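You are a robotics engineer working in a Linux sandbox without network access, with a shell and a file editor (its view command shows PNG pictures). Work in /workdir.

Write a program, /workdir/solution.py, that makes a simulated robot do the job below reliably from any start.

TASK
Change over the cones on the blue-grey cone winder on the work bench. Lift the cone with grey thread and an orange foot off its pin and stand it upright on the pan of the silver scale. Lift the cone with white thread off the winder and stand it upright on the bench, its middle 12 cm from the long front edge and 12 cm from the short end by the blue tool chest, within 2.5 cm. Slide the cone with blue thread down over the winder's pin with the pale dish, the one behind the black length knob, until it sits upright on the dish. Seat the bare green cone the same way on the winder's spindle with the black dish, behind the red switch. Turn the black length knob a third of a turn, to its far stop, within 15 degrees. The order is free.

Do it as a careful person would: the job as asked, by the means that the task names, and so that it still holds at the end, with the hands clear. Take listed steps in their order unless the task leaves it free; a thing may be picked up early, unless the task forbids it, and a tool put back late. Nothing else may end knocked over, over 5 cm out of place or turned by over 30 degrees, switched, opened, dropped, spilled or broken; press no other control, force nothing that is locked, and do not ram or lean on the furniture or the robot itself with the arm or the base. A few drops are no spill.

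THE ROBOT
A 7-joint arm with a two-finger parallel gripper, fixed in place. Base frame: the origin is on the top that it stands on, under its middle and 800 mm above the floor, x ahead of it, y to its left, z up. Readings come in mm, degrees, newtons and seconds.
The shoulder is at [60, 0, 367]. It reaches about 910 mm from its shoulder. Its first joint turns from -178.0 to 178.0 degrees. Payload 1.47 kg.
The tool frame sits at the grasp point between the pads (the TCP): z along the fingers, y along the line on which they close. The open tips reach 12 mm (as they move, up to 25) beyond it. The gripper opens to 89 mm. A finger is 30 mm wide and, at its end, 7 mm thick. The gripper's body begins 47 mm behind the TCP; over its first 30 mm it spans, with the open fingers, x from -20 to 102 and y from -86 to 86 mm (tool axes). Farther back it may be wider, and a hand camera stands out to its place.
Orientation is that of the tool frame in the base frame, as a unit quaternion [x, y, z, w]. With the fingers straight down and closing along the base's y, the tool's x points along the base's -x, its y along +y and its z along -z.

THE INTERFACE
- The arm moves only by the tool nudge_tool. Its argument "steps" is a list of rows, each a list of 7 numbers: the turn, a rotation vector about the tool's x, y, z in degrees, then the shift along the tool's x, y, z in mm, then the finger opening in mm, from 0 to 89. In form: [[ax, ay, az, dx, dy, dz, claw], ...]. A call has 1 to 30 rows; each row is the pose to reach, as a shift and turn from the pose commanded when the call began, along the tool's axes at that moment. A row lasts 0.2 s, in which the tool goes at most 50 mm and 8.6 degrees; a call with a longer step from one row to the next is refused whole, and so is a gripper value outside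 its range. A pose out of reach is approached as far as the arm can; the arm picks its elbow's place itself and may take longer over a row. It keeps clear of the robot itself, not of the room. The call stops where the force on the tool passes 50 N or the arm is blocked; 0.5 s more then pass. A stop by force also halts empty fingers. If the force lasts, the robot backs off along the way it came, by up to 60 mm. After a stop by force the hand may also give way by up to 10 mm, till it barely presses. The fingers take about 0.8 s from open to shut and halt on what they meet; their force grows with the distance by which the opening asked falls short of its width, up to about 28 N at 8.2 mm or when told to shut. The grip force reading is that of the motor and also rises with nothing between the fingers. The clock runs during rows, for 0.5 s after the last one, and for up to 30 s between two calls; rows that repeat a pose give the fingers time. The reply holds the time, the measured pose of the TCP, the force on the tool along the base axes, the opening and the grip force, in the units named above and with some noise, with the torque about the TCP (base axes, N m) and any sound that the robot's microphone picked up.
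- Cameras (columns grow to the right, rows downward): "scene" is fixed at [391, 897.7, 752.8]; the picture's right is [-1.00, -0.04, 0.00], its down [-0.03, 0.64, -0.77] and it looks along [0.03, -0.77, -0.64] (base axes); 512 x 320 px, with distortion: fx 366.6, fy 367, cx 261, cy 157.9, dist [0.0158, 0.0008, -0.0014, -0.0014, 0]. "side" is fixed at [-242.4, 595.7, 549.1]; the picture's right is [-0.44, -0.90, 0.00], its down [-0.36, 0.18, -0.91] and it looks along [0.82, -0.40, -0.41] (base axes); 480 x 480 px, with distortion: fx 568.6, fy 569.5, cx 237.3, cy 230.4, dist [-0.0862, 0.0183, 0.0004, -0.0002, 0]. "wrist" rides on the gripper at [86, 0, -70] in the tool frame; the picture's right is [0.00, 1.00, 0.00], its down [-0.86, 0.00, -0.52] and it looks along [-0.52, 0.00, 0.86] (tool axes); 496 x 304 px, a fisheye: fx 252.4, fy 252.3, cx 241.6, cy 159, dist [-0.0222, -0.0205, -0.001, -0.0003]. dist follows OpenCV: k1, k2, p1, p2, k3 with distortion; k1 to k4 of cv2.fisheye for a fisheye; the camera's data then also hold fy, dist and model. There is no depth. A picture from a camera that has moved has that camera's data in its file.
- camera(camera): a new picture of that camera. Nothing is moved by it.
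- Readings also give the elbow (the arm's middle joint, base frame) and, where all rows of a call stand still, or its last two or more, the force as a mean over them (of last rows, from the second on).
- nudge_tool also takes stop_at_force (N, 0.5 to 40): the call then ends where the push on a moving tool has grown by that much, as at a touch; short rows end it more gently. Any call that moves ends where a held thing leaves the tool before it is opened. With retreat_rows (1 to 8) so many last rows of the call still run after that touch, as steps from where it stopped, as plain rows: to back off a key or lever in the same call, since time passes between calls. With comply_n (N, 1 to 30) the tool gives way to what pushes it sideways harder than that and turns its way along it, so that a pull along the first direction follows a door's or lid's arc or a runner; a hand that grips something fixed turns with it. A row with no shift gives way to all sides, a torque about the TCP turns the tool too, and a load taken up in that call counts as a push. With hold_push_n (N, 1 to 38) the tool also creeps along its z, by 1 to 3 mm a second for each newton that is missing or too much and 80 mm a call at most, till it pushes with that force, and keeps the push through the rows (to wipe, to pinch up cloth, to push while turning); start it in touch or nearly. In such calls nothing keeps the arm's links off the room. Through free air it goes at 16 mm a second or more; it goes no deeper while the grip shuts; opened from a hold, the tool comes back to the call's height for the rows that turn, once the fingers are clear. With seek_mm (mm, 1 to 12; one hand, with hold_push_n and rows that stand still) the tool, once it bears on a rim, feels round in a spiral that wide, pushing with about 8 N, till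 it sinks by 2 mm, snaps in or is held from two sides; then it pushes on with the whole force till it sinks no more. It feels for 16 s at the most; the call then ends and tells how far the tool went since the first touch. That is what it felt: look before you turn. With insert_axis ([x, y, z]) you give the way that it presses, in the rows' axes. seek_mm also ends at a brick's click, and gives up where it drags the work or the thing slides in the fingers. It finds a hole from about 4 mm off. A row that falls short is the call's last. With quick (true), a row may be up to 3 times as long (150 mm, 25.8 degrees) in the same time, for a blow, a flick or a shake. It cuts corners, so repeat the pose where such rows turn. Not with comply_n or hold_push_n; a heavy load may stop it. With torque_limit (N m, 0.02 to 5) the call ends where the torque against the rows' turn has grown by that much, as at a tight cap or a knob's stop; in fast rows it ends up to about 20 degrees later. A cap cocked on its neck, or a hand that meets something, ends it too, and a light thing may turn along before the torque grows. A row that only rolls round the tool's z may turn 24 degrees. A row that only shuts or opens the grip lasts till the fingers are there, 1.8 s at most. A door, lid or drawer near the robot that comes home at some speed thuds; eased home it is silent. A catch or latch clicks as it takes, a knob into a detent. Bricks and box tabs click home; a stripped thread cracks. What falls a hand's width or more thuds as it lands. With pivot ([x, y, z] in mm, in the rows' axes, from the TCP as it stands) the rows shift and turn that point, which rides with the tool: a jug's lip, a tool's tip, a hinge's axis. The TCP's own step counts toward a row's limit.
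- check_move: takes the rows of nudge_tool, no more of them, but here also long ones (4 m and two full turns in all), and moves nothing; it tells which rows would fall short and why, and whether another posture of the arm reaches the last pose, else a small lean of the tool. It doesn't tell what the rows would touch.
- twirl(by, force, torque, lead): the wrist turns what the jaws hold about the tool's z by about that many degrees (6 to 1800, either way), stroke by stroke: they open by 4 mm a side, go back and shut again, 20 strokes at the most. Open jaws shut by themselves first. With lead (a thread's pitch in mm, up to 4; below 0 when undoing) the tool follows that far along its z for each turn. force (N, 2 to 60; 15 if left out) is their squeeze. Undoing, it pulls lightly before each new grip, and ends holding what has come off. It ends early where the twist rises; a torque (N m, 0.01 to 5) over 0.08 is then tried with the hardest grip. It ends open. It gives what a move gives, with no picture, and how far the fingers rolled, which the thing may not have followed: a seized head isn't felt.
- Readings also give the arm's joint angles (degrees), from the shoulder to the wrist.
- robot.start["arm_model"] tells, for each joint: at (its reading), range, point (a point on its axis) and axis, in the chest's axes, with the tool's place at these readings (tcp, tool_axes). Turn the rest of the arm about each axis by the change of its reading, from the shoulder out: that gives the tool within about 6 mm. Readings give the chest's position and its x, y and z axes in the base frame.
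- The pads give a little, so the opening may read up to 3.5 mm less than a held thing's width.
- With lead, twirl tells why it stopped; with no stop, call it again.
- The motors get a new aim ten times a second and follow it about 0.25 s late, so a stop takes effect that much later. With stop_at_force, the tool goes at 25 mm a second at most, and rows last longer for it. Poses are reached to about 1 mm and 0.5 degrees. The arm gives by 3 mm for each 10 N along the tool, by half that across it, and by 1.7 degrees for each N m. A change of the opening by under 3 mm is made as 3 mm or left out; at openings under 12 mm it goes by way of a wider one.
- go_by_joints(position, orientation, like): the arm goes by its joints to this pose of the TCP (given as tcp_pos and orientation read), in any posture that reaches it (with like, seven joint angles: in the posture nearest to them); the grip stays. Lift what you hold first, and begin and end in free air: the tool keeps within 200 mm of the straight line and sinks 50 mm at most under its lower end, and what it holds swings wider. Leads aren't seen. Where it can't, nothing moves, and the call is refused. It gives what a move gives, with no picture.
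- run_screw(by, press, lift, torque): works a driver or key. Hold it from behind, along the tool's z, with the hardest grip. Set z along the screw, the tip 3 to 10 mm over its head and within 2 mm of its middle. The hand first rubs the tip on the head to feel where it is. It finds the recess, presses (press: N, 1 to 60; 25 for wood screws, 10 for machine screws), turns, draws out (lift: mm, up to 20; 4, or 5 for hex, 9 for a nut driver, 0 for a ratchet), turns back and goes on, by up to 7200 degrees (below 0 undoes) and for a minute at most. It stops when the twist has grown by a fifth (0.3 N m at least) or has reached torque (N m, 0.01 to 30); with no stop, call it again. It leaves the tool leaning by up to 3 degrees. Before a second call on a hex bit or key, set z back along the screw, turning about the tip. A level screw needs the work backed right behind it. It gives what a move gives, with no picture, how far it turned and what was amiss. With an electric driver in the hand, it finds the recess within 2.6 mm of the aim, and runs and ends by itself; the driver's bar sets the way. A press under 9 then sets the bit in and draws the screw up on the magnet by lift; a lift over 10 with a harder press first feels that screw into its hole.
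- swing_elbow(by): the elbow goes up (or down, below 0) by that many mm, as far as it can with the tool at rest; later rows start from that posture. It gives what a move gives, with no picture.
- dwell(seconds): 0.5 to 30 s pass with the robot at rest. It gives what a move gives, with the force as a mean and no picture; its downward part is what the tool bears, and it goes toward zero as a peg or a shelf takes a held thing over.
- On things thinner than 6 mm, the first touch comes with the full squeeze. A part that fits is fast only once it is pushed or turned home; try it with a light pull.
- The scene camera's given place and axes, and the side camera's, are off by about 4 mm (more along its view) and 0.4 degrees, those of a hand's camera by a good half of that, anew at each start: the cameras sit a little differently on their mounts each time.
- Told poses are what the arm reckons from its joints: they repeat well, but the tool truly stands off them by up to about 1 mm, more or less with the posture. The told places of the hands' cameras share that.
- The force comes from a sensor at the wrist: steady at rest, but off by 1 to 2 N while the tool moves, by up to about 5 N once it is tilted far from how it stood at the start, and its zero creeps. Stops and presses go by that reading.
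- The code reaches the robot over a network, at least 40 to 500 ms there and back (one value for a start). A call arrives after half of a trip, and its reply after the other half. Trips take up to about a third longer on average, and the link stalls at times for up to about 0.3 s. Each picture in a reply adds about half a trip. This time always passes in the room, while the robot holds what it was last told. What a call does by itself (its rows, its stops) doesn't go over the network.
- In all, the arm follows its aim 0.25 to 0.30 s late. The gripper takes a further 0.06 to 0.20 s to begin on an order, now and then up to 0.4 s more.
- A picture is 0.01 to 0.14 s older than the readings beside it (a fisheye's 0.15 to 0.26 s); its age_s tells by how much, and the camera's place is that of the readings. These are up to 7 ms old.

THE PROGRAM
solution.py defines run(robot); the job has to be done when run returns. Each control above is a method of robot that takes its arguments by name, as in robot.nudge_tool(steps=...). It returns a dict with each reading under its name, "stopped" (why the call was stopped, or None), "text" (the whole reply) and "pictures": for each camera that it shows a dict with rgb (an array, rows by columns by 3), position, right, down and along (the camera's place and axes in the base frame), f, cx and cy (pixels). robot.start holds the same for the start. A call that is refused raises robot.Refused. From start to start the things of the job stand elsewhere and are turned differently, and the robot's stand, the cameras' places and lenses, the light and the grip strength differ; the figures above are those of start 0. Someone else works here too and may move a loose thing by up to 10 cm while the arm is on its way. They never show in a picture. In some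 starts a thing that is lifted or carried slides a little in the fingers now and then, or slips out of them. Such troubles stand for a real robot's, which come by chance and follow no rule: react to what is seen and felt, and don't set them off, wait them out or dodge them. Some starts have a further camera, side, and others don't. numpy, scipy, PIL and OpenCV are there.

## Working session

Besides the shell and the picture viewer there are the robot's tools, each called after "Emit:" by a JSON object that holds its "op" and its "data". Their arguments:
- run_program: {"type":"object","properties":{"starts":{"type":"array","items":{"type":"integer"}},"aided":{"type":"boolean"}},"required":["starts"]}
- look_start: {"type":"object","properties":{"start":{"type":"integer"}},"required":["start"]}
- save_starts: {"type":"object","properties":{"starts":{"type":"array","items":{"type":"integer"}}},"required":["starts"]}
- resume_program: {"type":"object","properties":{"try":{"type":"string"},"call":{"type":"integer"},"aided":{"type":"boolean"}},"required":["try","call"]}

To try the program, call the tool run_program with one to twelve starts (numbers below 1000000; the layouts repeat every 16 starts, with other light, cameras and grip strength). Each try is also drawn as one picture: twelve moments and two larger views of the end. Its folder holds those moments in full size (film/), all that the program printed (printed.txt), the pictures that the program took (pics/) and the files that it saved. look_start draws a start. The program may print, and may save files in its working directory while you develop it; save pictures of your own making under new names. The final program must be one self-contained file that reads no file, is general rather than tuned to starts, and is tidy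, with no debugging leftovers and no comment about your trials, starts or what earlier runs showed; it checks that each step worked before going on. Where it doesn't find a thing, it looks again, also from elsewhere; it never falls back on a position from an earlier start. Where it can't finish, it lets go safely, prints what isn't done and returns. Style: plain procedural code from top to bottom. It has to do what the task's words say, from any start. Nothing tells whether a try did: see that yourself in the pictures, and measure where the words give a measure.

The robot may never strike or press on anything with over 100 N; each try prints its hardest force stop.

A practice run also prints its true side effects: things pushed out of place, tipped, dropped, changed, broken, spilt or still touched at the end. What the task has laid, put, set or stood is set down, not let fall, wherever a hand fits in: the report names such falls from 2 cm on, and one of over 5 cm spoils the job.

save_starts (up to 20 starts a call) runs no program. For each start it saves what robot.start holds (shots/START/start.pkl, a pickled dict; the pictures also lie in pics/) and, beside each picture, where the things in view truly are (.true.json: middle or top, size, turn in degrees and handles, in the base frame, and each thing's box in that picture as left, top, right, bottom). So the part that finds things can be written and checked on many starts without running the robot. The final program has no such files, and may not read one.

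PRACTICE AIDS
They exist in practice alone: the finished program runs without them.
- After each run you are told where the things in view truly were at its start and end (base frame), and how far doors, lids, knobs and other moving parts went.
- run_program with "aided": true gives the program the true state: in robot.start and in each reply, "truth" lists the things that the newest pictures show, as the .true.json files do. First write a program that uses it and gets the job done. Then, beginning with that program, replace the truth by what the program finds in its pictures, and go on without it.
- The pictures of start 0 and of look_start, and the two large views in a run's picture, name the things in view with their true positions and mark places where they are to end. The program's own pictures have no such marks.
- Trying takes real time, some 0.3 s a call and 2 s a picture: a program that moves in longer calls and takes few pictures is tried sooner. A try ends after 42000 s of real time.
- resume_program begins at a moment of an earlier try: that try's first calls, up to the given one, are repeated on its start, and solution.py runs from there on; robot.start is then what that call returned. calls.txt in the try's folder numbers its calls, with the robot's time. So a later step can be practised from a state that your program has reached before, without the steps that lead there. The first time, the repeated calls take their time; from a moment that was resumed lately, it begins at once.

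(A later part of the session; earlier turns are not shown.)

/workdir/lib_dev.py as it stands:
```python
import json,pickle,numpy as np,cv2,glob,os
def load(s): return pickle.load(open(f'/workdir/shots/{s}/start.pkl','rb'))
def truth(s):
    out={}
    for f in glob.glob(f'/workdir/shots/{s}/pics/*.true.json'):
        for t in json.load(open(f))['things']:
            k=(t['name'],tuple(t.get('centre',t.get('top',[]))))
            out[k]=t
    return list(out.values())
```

View /tmp/m_scene0.png

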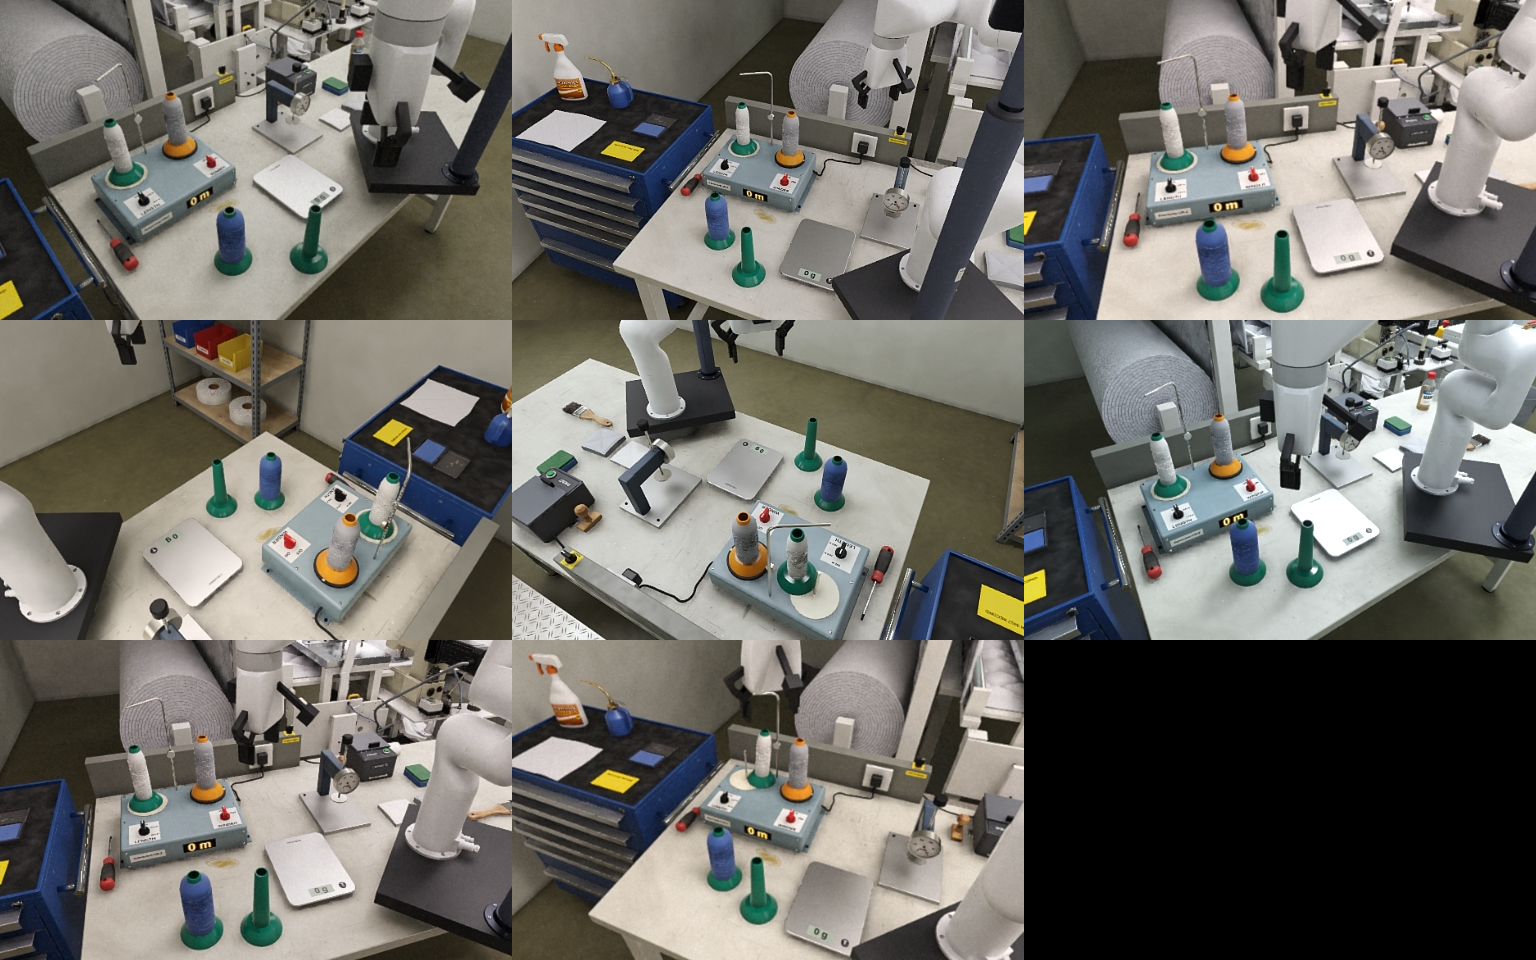

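View /tmp/m_scene1.png

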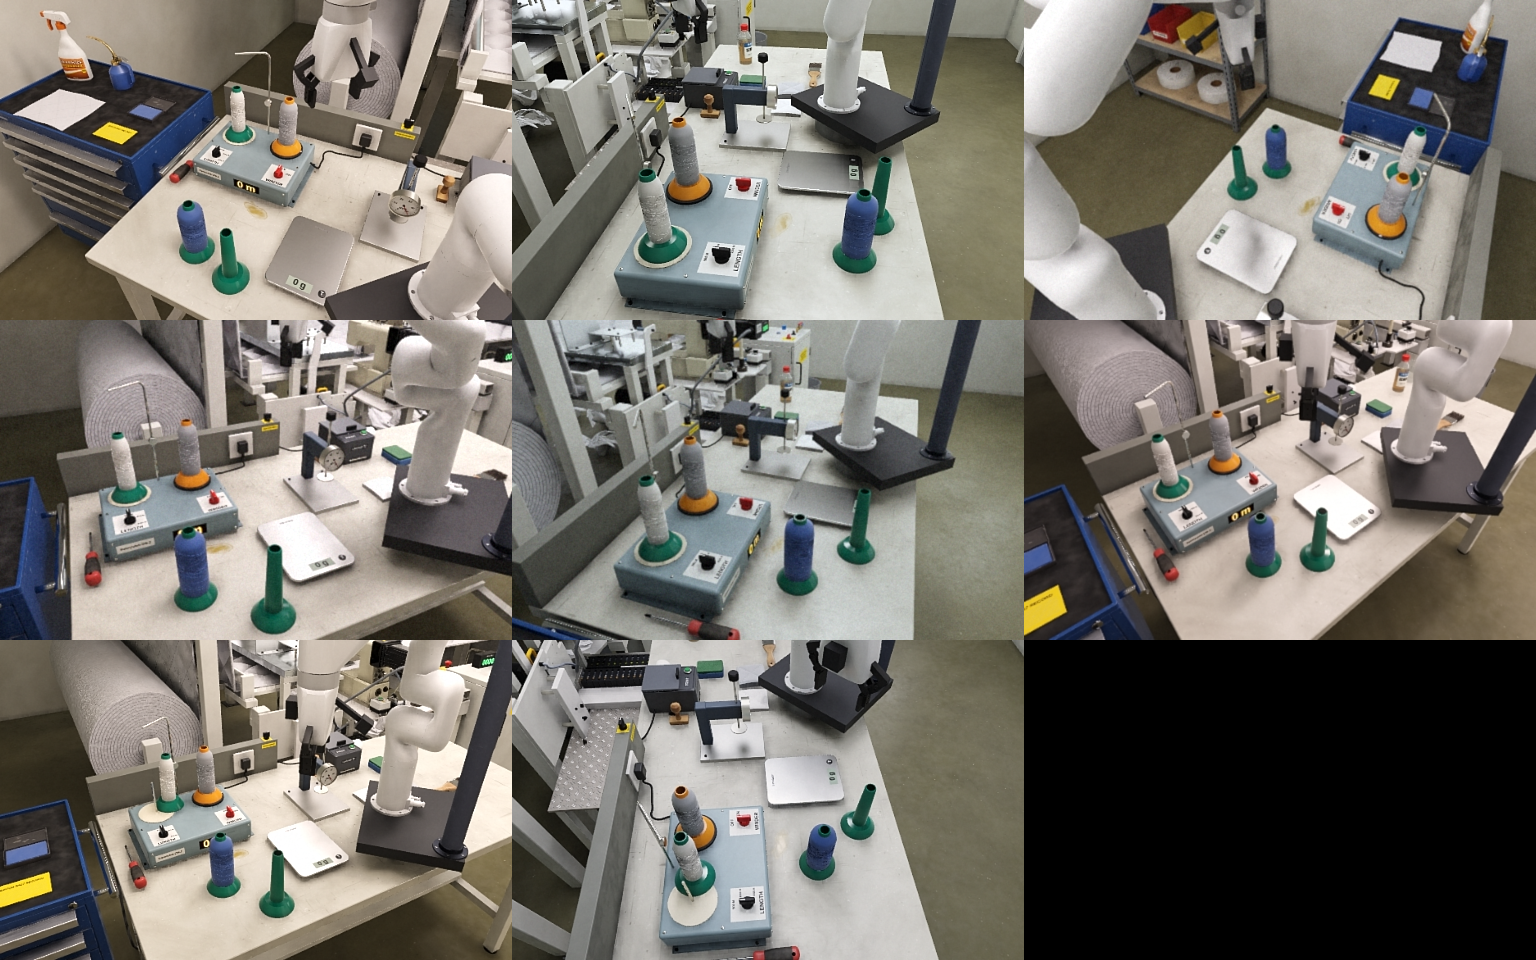

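View /tmp/m_wrist0.png

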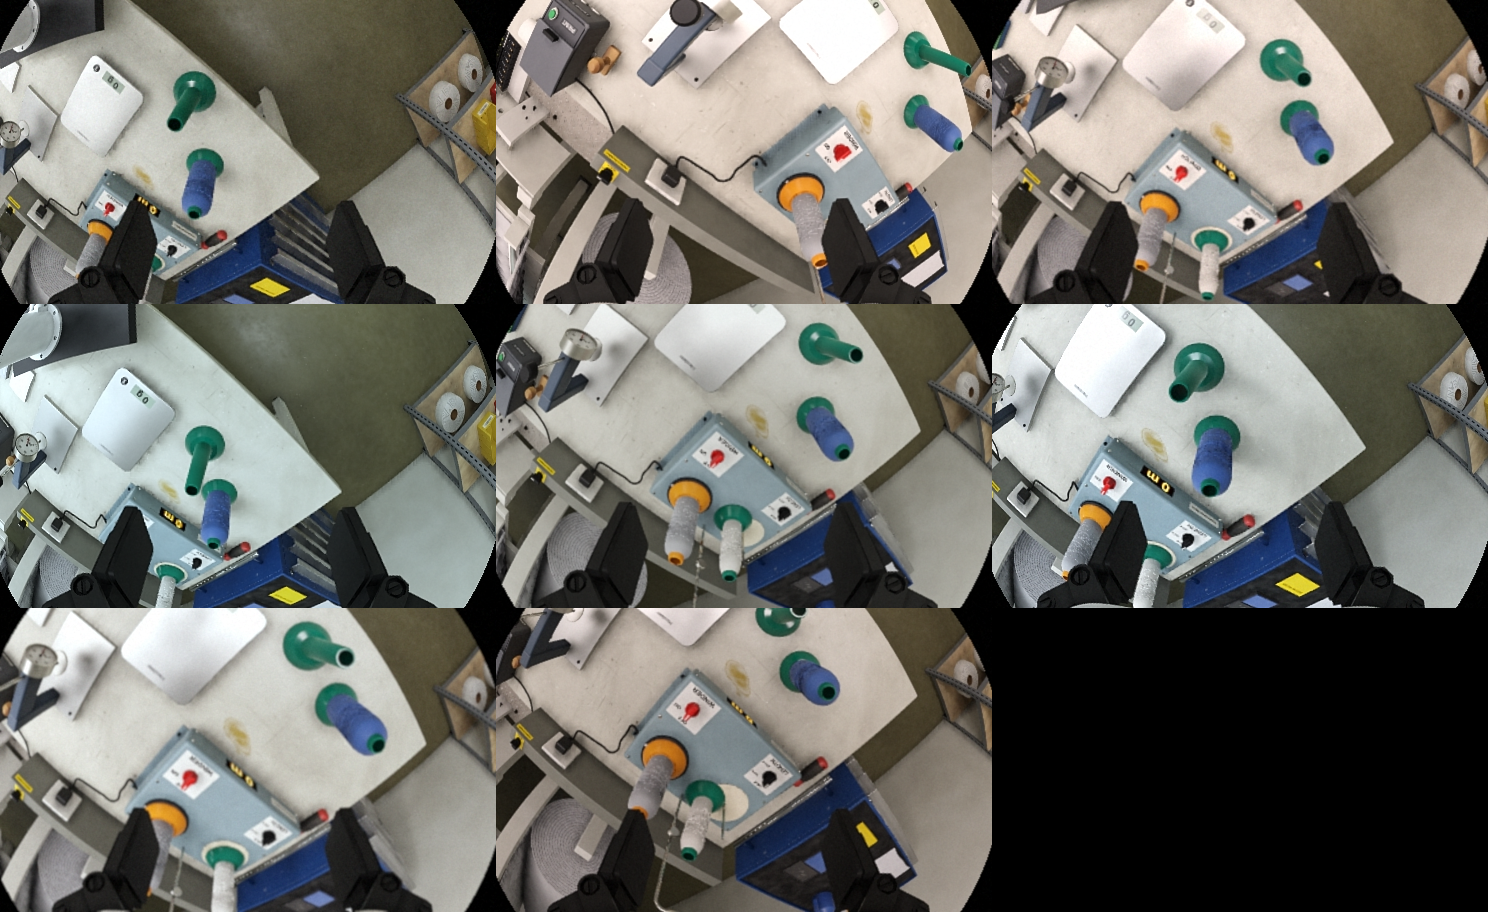

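View /tmp/m_side0.png

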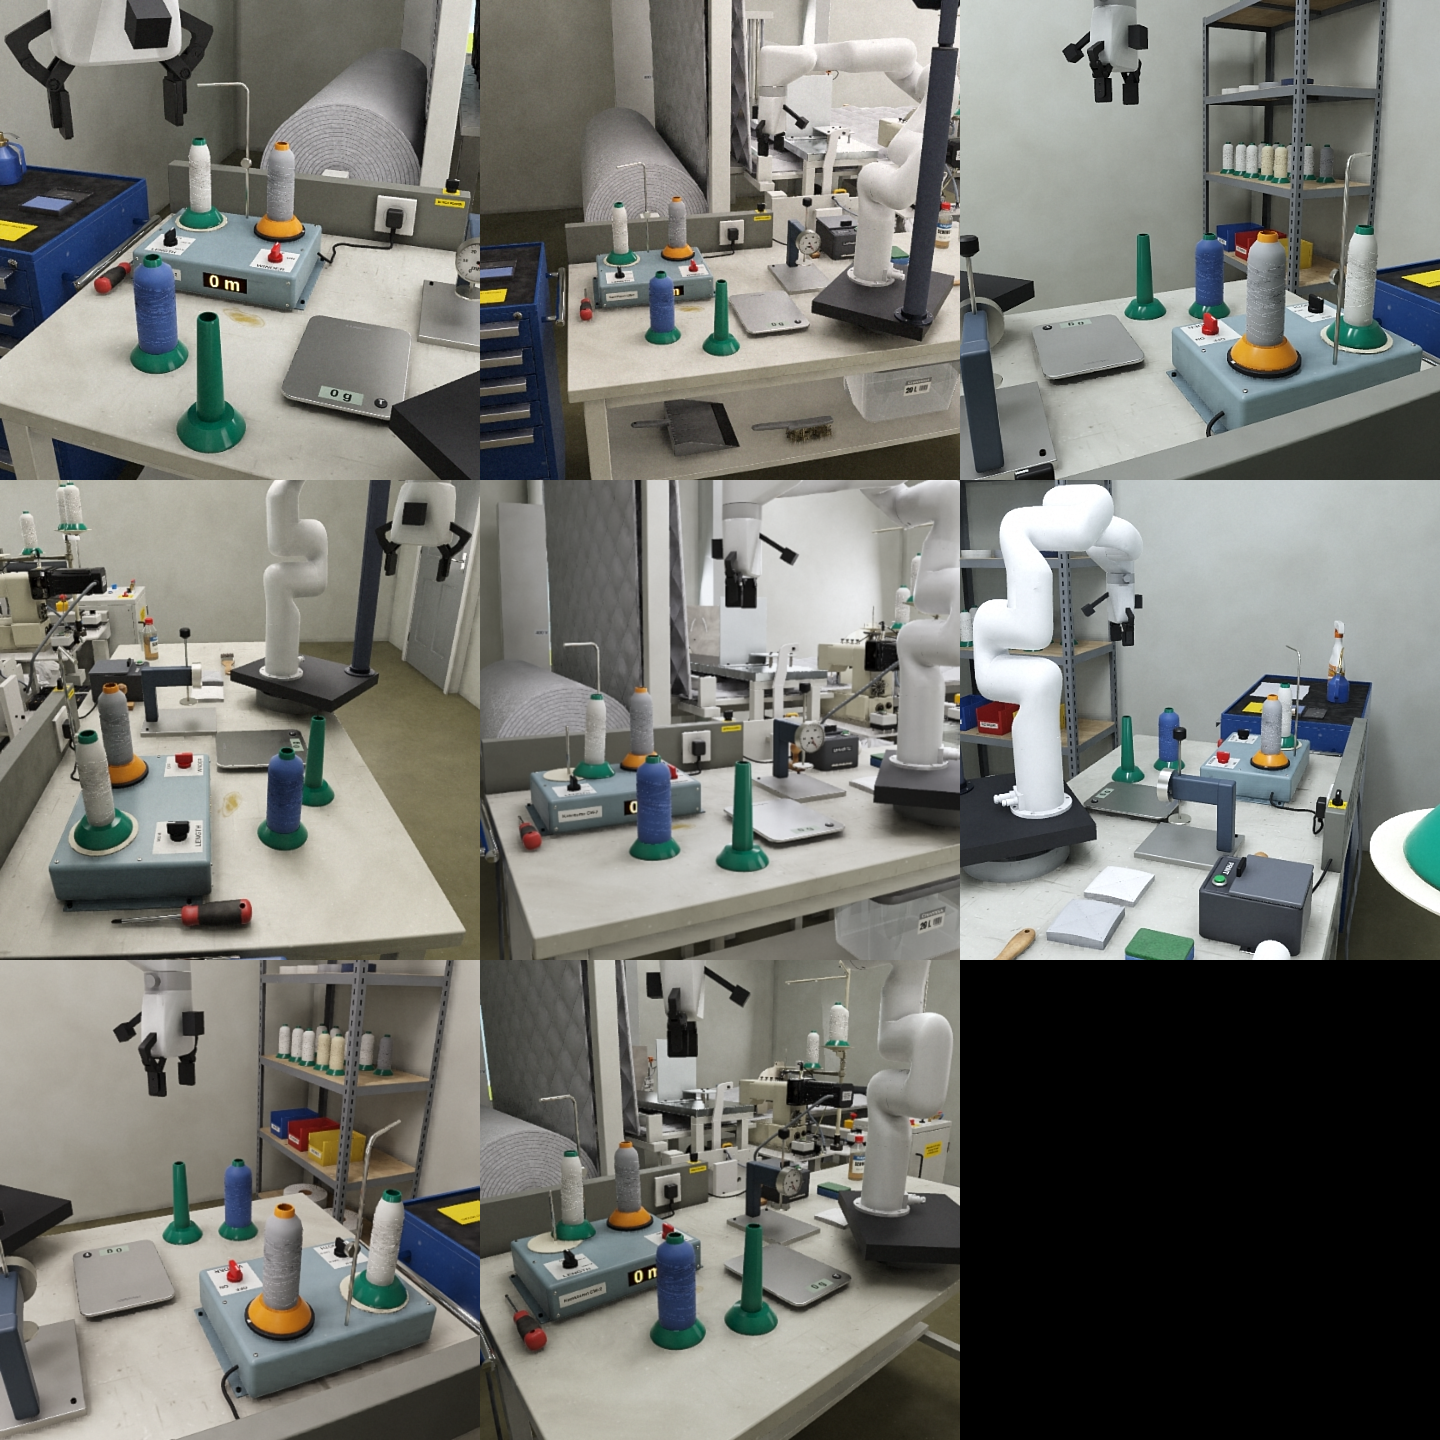

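```bash
cd /workdir; python3 -c "
from lib_dev import *
def crop(s,cam,b,k):
    im=load(s)['pictures'][cam]['rgb'][b[1]:b[3],b[0]:b[2]]
    return cv2.resize(im,None,fx=k,fy=k,interpolation=cv2.INTER_CUBIC)
a=crop(6,'side',(180,130,480,450),3); b=crop(7,'side',(0,110,260,430),3)
cv2.imwrite('/tmp/a.png',np.hstack([a,b])[...,::-1])
ims=[load(s)['pictures']['side']['rgb'] for s in range(8,16)]
m=np.vstack([np.hstack(ims[i*3:i*3+3]+[np.zeros_like(ims[0])]*(3-len(ims[i*3:i*3+3]))) for i in range(3)])
cv2.imwrite('/tmp/b.png',m[...,::-1])
"; cat shots/1/pics/000_wrist.true.json
```

```text
{"time_s": 0.0, "things": [{"name": "wound bobbin cone", "centre": [629.0, 99.0, 169.0], "size": [94.0, 94.0, 168.0], "yaw": -135.0, "tilt": 0, "foot_top_z": [85.0, 253.0], "box": [281, 177, 336, 271]}, {"name": "bench scale pan", "top": [296.0, 157.0, 18.0], "size": [146.0, 140.0], "yaw": -135.0}, {"name": "thread cone", "centre": [749.0, 219.0, 163.0], "size": [94.0, 94.0, 168.0], "yaw": -135.0, "tilt": 0, "foot_top_z": [79.0, 247.0]}, {"name": "work bench top", "top": [120.0, 21.0, 0.0], "size": [1440.0, 420.0], "yaw": -135.0}, {"name": "thread cone", "centre": [457.0, 409.0, 84.0], "size": [94.0, 94.0, 168.0], "yaw": 50.0, "tilt": 0, "foot_top_z": [0.0, 168.0], "box": [405, 91, 468, 154]}, {"name": "winder supply pin", "top": [749.0, 219.0, 79.0], "size": [104.0, 104.0], "yaw": -135.0}, {"name": "empty cone", "centre": [304.0, 375.0, 84.0], "size": [94.0, 94.0, 168.0], "yaw": -135.0, "tilt": 0, "foot_top_z": [0.0, 168.0], "box": [401, 24, 480, 89]}, {"name": "winder spindle seat", "top": [629.0, 99.0, 85.0], "size": [104.0, 104.0], "yaw": -135.0}, {"name": "winder length dial", "centre": [675.0, 315.0, 88.0], "handles": [[675.0, 315.0, 94.0]], "moves": "turns", "axis": [0.0, 0.0, -1.0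], "pivot": [675.0, 315.0, 75.0], "now": 0.0, "shut_open": [0.0, 120.0], "box": [377, 199, 394, 216]}, {"name": "gauge plunger", "centre": [290.0, -78.0, 183.0], "handles": [[290.0, -78.0, 256.0]], "moves": "slides", "axis": [0.0, 0.0, 1.0], "now": 49.8, "shut_open": [0.0, 50.0], "box": [171, -6, 229, 34]}, {"name": "bench power switch", "centre": [545.0, -276.0, 144.0], "handles": [[545.0, -276.0, 149.0]], "moves": "turns", "axis": [0.0, 0.0, -1.0], "pivot": [545.0, -276.0, 130.0], "now": 90.0, "shut_open": [0.0, 90.0], "box": [100, 167, 118, 186]}, {"name": "winder switch", "centre": [527.0, 166.0, 88.0], "handles": [[527.0, 166.0, 94.0]], "moves": "turns", "axis": [0.0, 0.0, -1.0], "pivot": [527.0, 166.0, 75.0], "now": 0.0, "shut_open": [0.0, 60.0], "box": [337, 143, 356, 163]}, {"name": "winder spindle", "centre": [629.0, 99.0, 98.0], "moves": "turns", "axis": [0.0, 0.0, 1.0], "pivot": [629.0, 99.0, 75.0], "now": 0.0, "shut_open": [0.0, 360.0], "box": [280, 172, 329, 214]}, {"name": "winder plug", "centre": [600.0, -175.0, 70.0], "size": [36.0, 40.0, 43.0], "yaw": -135.0, "tilt": 90, "foot_top_z": [50.0, 90.0], "box": [165, 164, 187, 188]}]}
```

View /tmp/a.png

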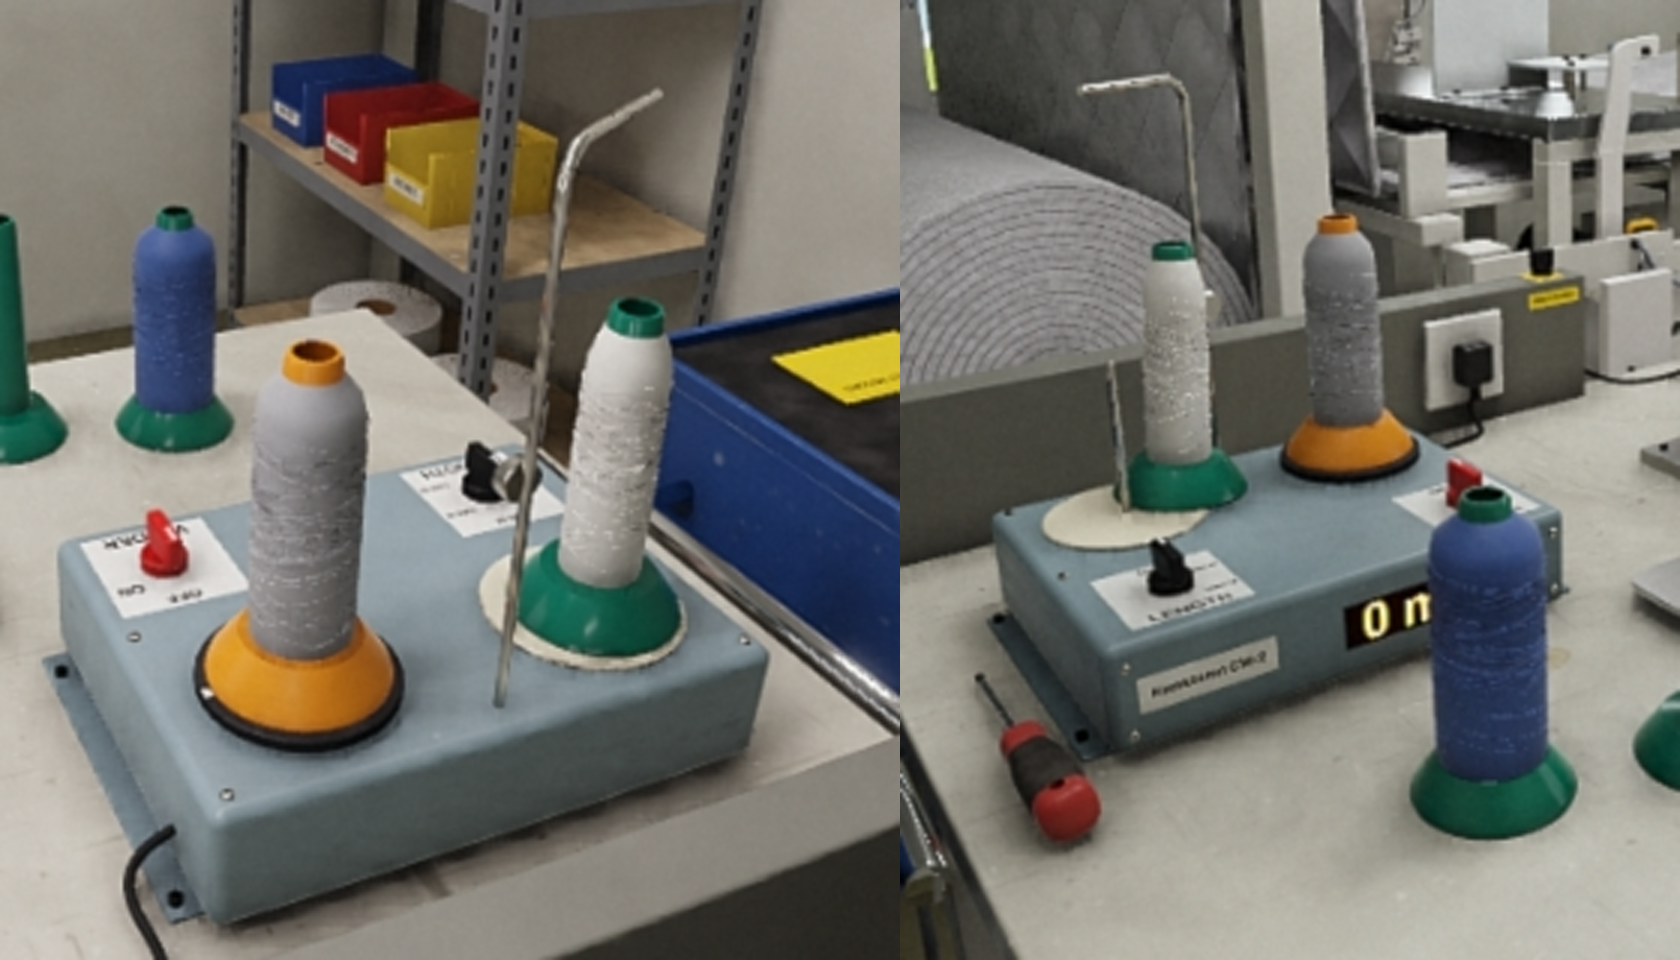

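View /tmp/b.png

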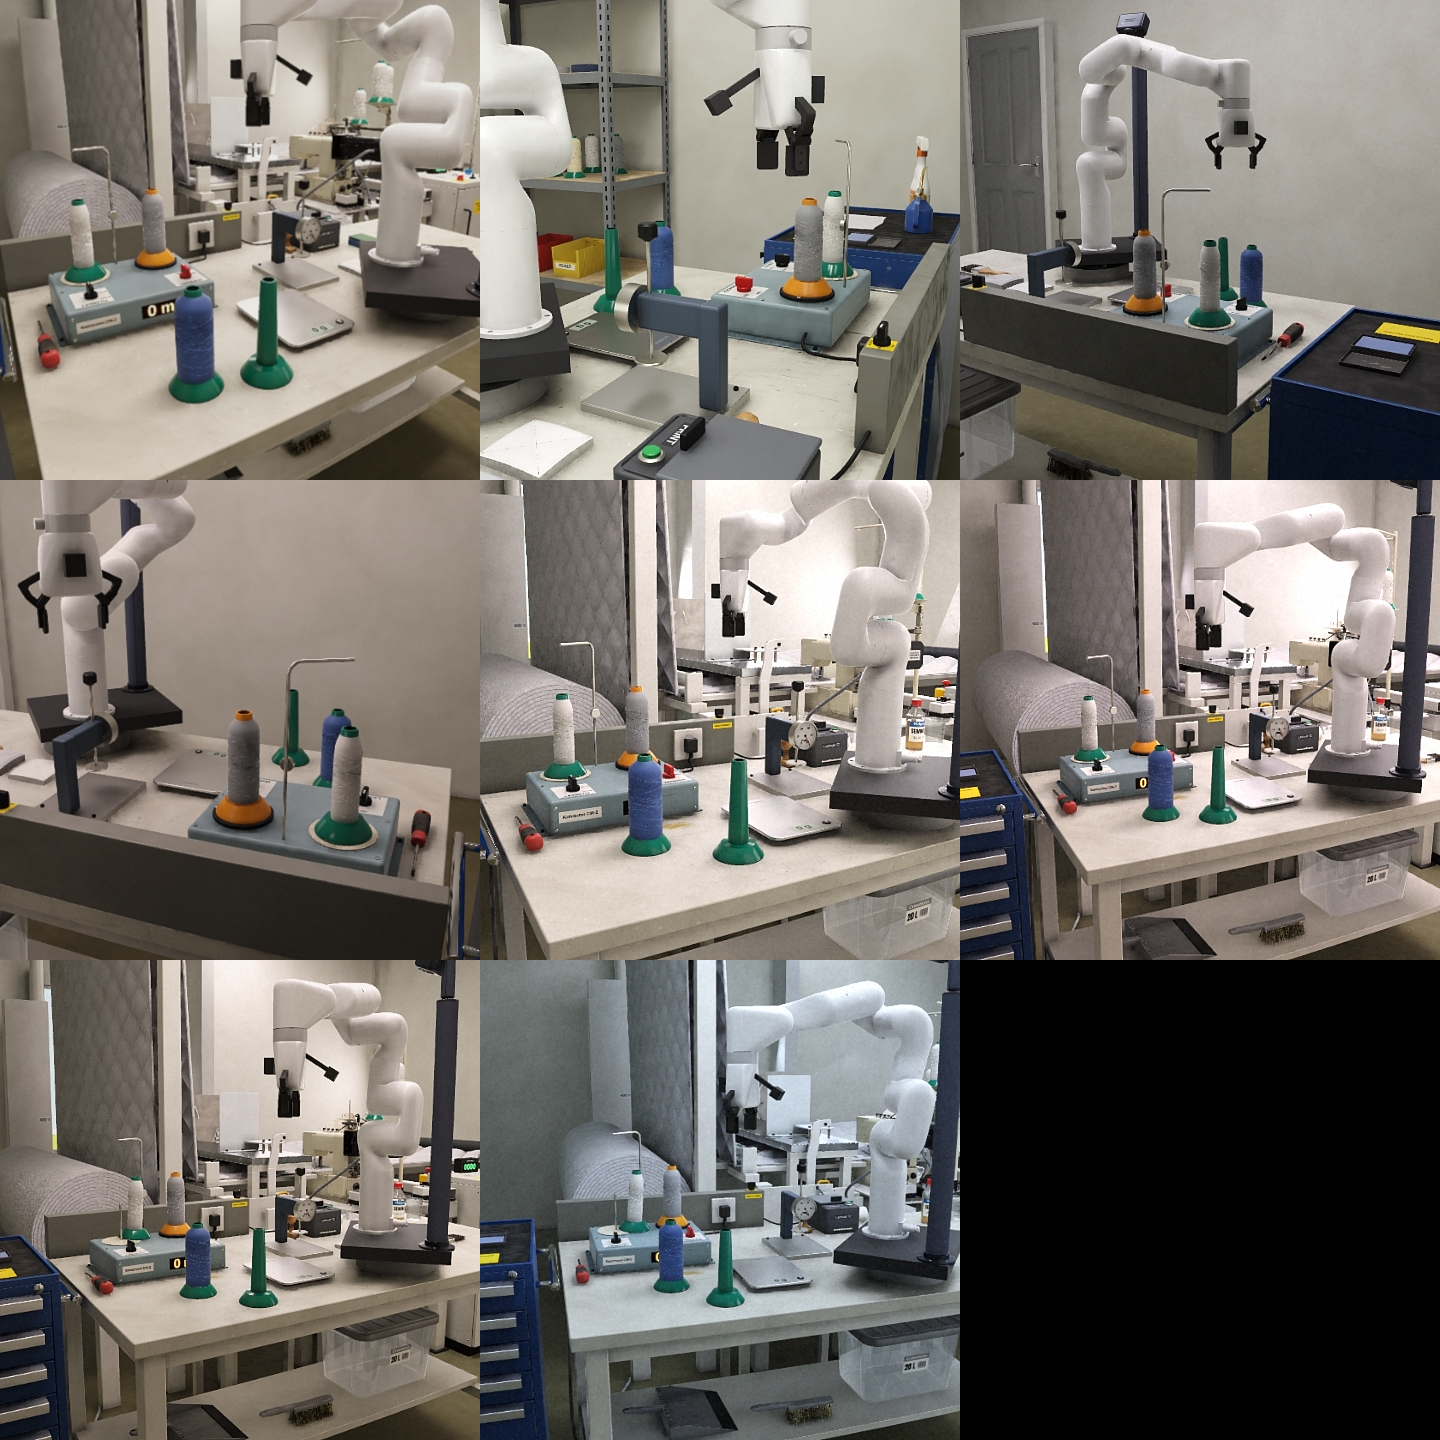

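```bash
cd /workdir; cat >> lib_dev.py <<'E'
def project(p,P):
    P=np.atleast_2d(np.asarray(P,float))-p['position']
    x,y,z=P@p['right'],P@p['down'],P@p['along']
    d=p['dist']
    if p['model']=='fisheye':
        r=np.hypot(x,y); th=np.arctan2(r,z); t2=th*th
        s=th*(1+t2*(d[0]+t2*(d[1]+t2*(d[2]+t2*d[3]))))/np.maximum(r,1e-9)
        a,b=x*s,y*s
    else:
        x,y=x/z,y/z; r2=x*x+y*y; k=1+r2*(d[0]+r2*(d[1]+r2*d[4]))
        a=x*k+2*d[2]*x*y+d[3]*(r2+2*x*x); b=y*k+d[2]*(r2+2*y*y)+2*d[3]*x*y
    return np.stack([p['cx']+p['f']*a,p['cy']+p['fy']*b],-1)
def ray(p,uv):
    uv=np.atleast_2d(np.asarray(uv,float))
    K=np.array([[p['f'],0,p['cx']],[0,p['fy'],p['cy']],[0,0,1]])
    if p['model']=='fisheye':
        a=(uv[:,0]-p['cx'])/p['f']; b=(uv[:,1]-p['cy'])/p['fy']; rd=np.hypot(a,b); th=rd.copy(); d=p['dist']
        for _ in range(20):
            t2=th*th; th=rd/(1+t2*(d[0]+t2*(d[1]+t2*(d[2]+t2*d[3]))))
        s=np.sin(th)/np.maximum(rd,1e-9); v=np.stack([a*s,b*s,np.cos(th)],-1)
    else:
        n=cv2.undistortPoints(uv[:,None],K,np.array(p['dist']))[:,0]; v=np.c_[n,np.ones(len(n))]
    v=v@np.array([p['right'],p['down'],p['along']])
    return v/np.linalg.norm(v,axis=1,keepdims=True)
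RW=np.array([[-1,1,0],[-1,-1,0],[0,0,2**.5]])/2**.5   # columns: winder X,Y,Z
def spindle(s):
    for t in truth(s%16):
        if t['name']=='winder spindle seat': return np.array(t['top'][:2]+[0.])
def tri(obs):
    A=np.zeros((3,3));b=np.zeros(3)
    for o,d in obs:
        M=np.eye(3)-np.outer(d,d);A+=M;b+=M@o
    x=np.linalg.solve(A,b)
    return x,[round(float(np.linalg.norm(np.cross(x-o,d))),1) for o,d in obs]
E
python3 -c "
from lib_dev import *
def ob(s,cam,uv):
    p=load(s)['pictures'][cam]; return (RW.T@(p['position']-spindle(s)),RW.T@ray(p,uv)[0])
np.set_printoptions(precision=1,suppress=True)
print('tip',tri([ob(6,'side',(180+660/3,130+93/3)),ob(7,'side',((1080-900)/3,110+91/3)),ob(0,'side',(197,85)),ob(11,'side',(355,659-480)),ob(10,'side',(1210-960,190))]))
print('bend',tri([ob(6,'side',(180+575/3,130+140/3)),ob(7,'side',((1182-900)/3,110+80/3)),ob(0,'side',(247,85)),ob(11,'side',(292,661-480)),ob(10,'side',(1165-960,190))]))
print('base',tri([ob(6,'side',(180+499/3,130+705/3)),ob(11,'side',(283,838-480)),ob(2,'side',(1336-960,362))]))
print('pin top',tri([ob(7,'side',((1110-900)/3,110+362/3)),ob(4,'side',(568-480,727-480)),ob(14,'side',(121,1188-960))]))
print('ball',tri([ob(6,'side',(180+515/3,130+480/3)),ob(0,'side',(246,162)),ob(11,'side',(287,762-480))]))
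for s in range(16):
    print(s,RW.T@(-spindle(s)), [(t['name'][:6],RW.T@(np.array(t.get('centre',t.get('top')))-spindle(s))) for t in sorted(truth(s),key=lambda t:t['name']) if 'cone' in t['name'][-4:] ])
for t in truth(1)+truth(8): print(t['name'],RW.T@(np.array(t.get('centre',t.get('top')))-spindle(1)))
"
```

```text
tip (array([-169.6,    0.1,  361.5]), [3.4, 3.7, 3.3, 1.9, 2.4])
bend (array([-86.9,  46.4, 360.8]), [3.4, 3.6, 5.7, 0.8, 3.2])
base (array([-81.9,  52.1,  78.3]), [3.4, 0.8, 3.8])
pin top (array([-193.9,  -88.7,  218.4]), [6.7, 23.2, 24.9])
ball (array([-80.6,  42. , 204. ]), [2.3, 2.2, 1.9])
0 [ 515.5 -425.     0. ] [('empty ', array([  39.6, -479.4,   84. ])), ('thread', array([-169.7,   -0. ,  163. ])), ('thread', array([ -96.2, -357.8,   84. ])), ('wound ', array([  0.,   0., 169.]))]
1 [ 514.8 -374.8    0. ] [('empty ', array([  34.6, -425. ,   84. ])), ('thread', array([-169.7,   -0. ,  163. ])), ('thread', array([ -97.6, -340.8,   84. ])), ('wound ', array([  0.,   0., 169.]))]
2 [ 514.8 -374.8    0. ] [('empty ', array([  34.6, -425. ,   84. ])), ('thread', array([-169.7,   -0. ,  163. ])), ('thread', array([ -94. , -368.4,   84. ])), ('wound ', array([  0.,   0., 169.]))]
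3 [ 515.5 -425.     0. ] [('empty ', array([  18.4, -381.8,   84. ])), ('thread', array([-169.7,   -0. ,  163. ])), ('thread', array([-100.4, -301.2,   84. ])), ('wound ', array([  0.,   0., 169.]))]
4 [ 565.  -375.5    0. ] [('empty ', array([  35.4, -425.7,   84. ])), ('thread', array([-113.1,  -19.8,  162. ])), ('thread', array([ -84.9, -315.4,   84. ])), ('wound ', array([  0.,   0., 169.]))]
5 [ 515.5 -425.     0. ] [('empty ', array([  34.6, -392.4,   84. ])), ('thread', array([-169.7,   -0. ,  163. ])), ('thread', array([ -84.9, -315.4,   84. ])), ('wound ', array([  0.,   0., 169.]))]
6 [ 515.5 -425.     0. ] [('empty ', array([  36.1, -425. ,   84. ])), ('thread', array([-173.9,    4.2,  163. ])), ('thread', array([ -89.8, -395.3,   84. ])), ('wound ', array([  0.,   0., 169.]))]
7 [ 514.8 -374.8    0. ] [('empty ', array([  34.6, -362.7,   84. ])), ('thread', array([-119.5,   19.1,  162. ])), ('thread', array([ -85.6, -314.7,   84. ])), ('wound ', array([  0.,   0., 169.]))]
8 [ 514.8 -374.8    0. ] [('empty ', array([  34.6, -425. ,   84. ])), ('thread', array([-169.7,   -0. ,  163. ])), ('thread', array([ -84.1, -392.4,   84. ])), ('wound ', array([  0.,   0., 169.]))]
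9 [ 465.3 -374.8    0. ] [('empty ', array([  35.4, -424.3,   84. ])), ('thread', array([-169.7,   -0. ,  163. ])), ('thread', array([ -78.5, -375.5,   84. ])), ('wound ', array([  0.,   0., 169.]))]
10 [ 515.5 -425.     0. ] [('empty ', array([  27.6, -416.5,   84. ])), ('thread', array([-169.7,   -0. ,  163. ])), ('thread', array([ -90.5, -362. ,   84. ])), ('wound ', array([  0.,   0., 169.]))]
11 [ 565.  -375.5    0. ] [('empty ', array([  39.6, -452.5,   84. ])), ('thread', array([-170.4,   -0.7,  163. ])), ('thread', array([ -89.8, -337.3,   84. ])), ('wound ', array([  0.,   0., 169.]))]
12 [ 465.3 -374.8    0. ] [('empty ', array([  37.5, -398.1,   84. ])), ('thread', array([-169.7,   -0. ,  163. ])), ('thread', array([ -94.8, -287.1,   84. ])), ('wound ', array([  0.,   0., 169.]))]
13 [ 514.8 -374.8    0. ] [('empty ', array([  32.5, -388.9,   84. ])), ('thread', array([-169.7,   -0. ,  163. ])), ('thread', array([ -85.6, -314.7,   84. ])), ('wound ', array([  0.,   0., 169.]))]
14 [ 514.8 -374.8    0. ] [('empty ', array([   9.2, -441.9,   84. ])), ('thread', array([-118.8,   21.2,  162. ])), ('thread', array([ -85.6, -314.7,   84. ])), ('wound ', array([  0.,   0., 169.]))]
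15 [ 565.  -375.5    0. ] [('empty ', array([  35.4, -425.7,   84. ])), ('thread', array([-111. ,   -4.9,  162. ])), ('thread', array([ -69.3, -299.8,   84. ])), ('wound ', array([  0.,   0., 169.]))]
wound bobbin cone [  0.   0. 169.]
bench scale pan [ 194.5 -276.5   18. ]
thread cone [-169.7   -0.   163. ]
work bench top [ 415.1 -304.8    0. ]
thread cone [ -97.6 -340.8   84. ]
winder supply pin [-169.7   -0.    79. ]
empty cone [  34.6 -425.    84. ]
winder spindle seat [ 0.  0. 85.]
winder length dial [-185.3 -120.2   88. ]
gauge plunger [ 364.9 -114.6  183. ]
bench power switch [324.6 205.8 144. ]
winder switch [  24.7 -119.5   88. ]
winder spindle [ 0.  0. 98.]
winder plug [214.3 173.2  70. ]
wound bobbin cone [  0.   0. 169.]
bench scale pan [ 194.5 -276.5   18. ]
thread cone [-169.7   -0.   163. ]
work bench top [ 415.1 -304.8    0. ]
thread cone [ -84.1 -392.4   84. ]
winder supply pin [-169.7   -0.    79. ]
empty cone [  34.6 -425.    84. ]
winder spindle seat [ 0.  0. 85.]
winder length dial [-185.3 -120.2   88. ]
gauge plunger [ 364.9 -114.6  183. ]
winder switch [  24.7 -119.5   88. ]
winder spindle [ 0.  0. 98.]
bench scale [ 194.5 -294.9    9. ]
bench scale tare button [ 249.6 -381.1   19. ]
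```

```bash
cd /workdir; python3 -c "
from lib_dev import *
np.set_printoptions(precision=1,suppress=True)
def ob(s,cam,uv):
    p=load(s)['pictures'][cam]; return (RW.T@(p['position']-spindle(s)),RW.T@ray(p,uv)[0])
for o,d in [ob(7,'side',((1110-900)/3,110+362/3)),ob(4,'side',(568-480,727-480))]:
    print(tri([(o,d),(np.array([-170,0,0.]),np.array([0,0,1.]))]))
# gripper close-ups with a grid in the tool frame
from scipy.spatial.transform import Rotation as Rot
outs=[]
for s,plane in [(7,'x'),(8,'x'),(9,'x'),(11,'y')]:
    d=load(s);p=d['pictures']['side'];R=Rot.from_quat(d['orientation']).as_matrix();t=np.array(d['tcp_pos'])
    k=5; c=project(p,t+R@[0,0,-70])[0]; x0,y0=int(c[0]-70),max(int(c[1]-75),0)
    im=cv2.resize(p['rgb'][y0:y0+150,x0:x0+140],None,fx=k,fy=k,interpolation=cv2.INTER_CUBIC).copy()
    for a in range(-100,141,20):
        for z in range(-200,21,20):
            q=[a,0,z] if plane=='x' else [0,a,z]
            uv=(project(p,t+R@q)[0]-[x0,y0]+.5)*k
            cv2.circle(im,tuple(int(v) for v in uv),2,(255,0,0) if a==0 or z in(0,-100) else (0,200,255),-1)
    outs.append(im)
cv2.imwrite('/tmp/a.png',np.vstack([np.hstack(outs[:2]),np.hstack(outs[2:])])[...,::-1])
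"
```

```text
(array([-171.4,    0.4,  188. ]), [1.5, 1.5])
(array([-167.2,   -0.6,  181.8]), [2.8, 2.8])
```

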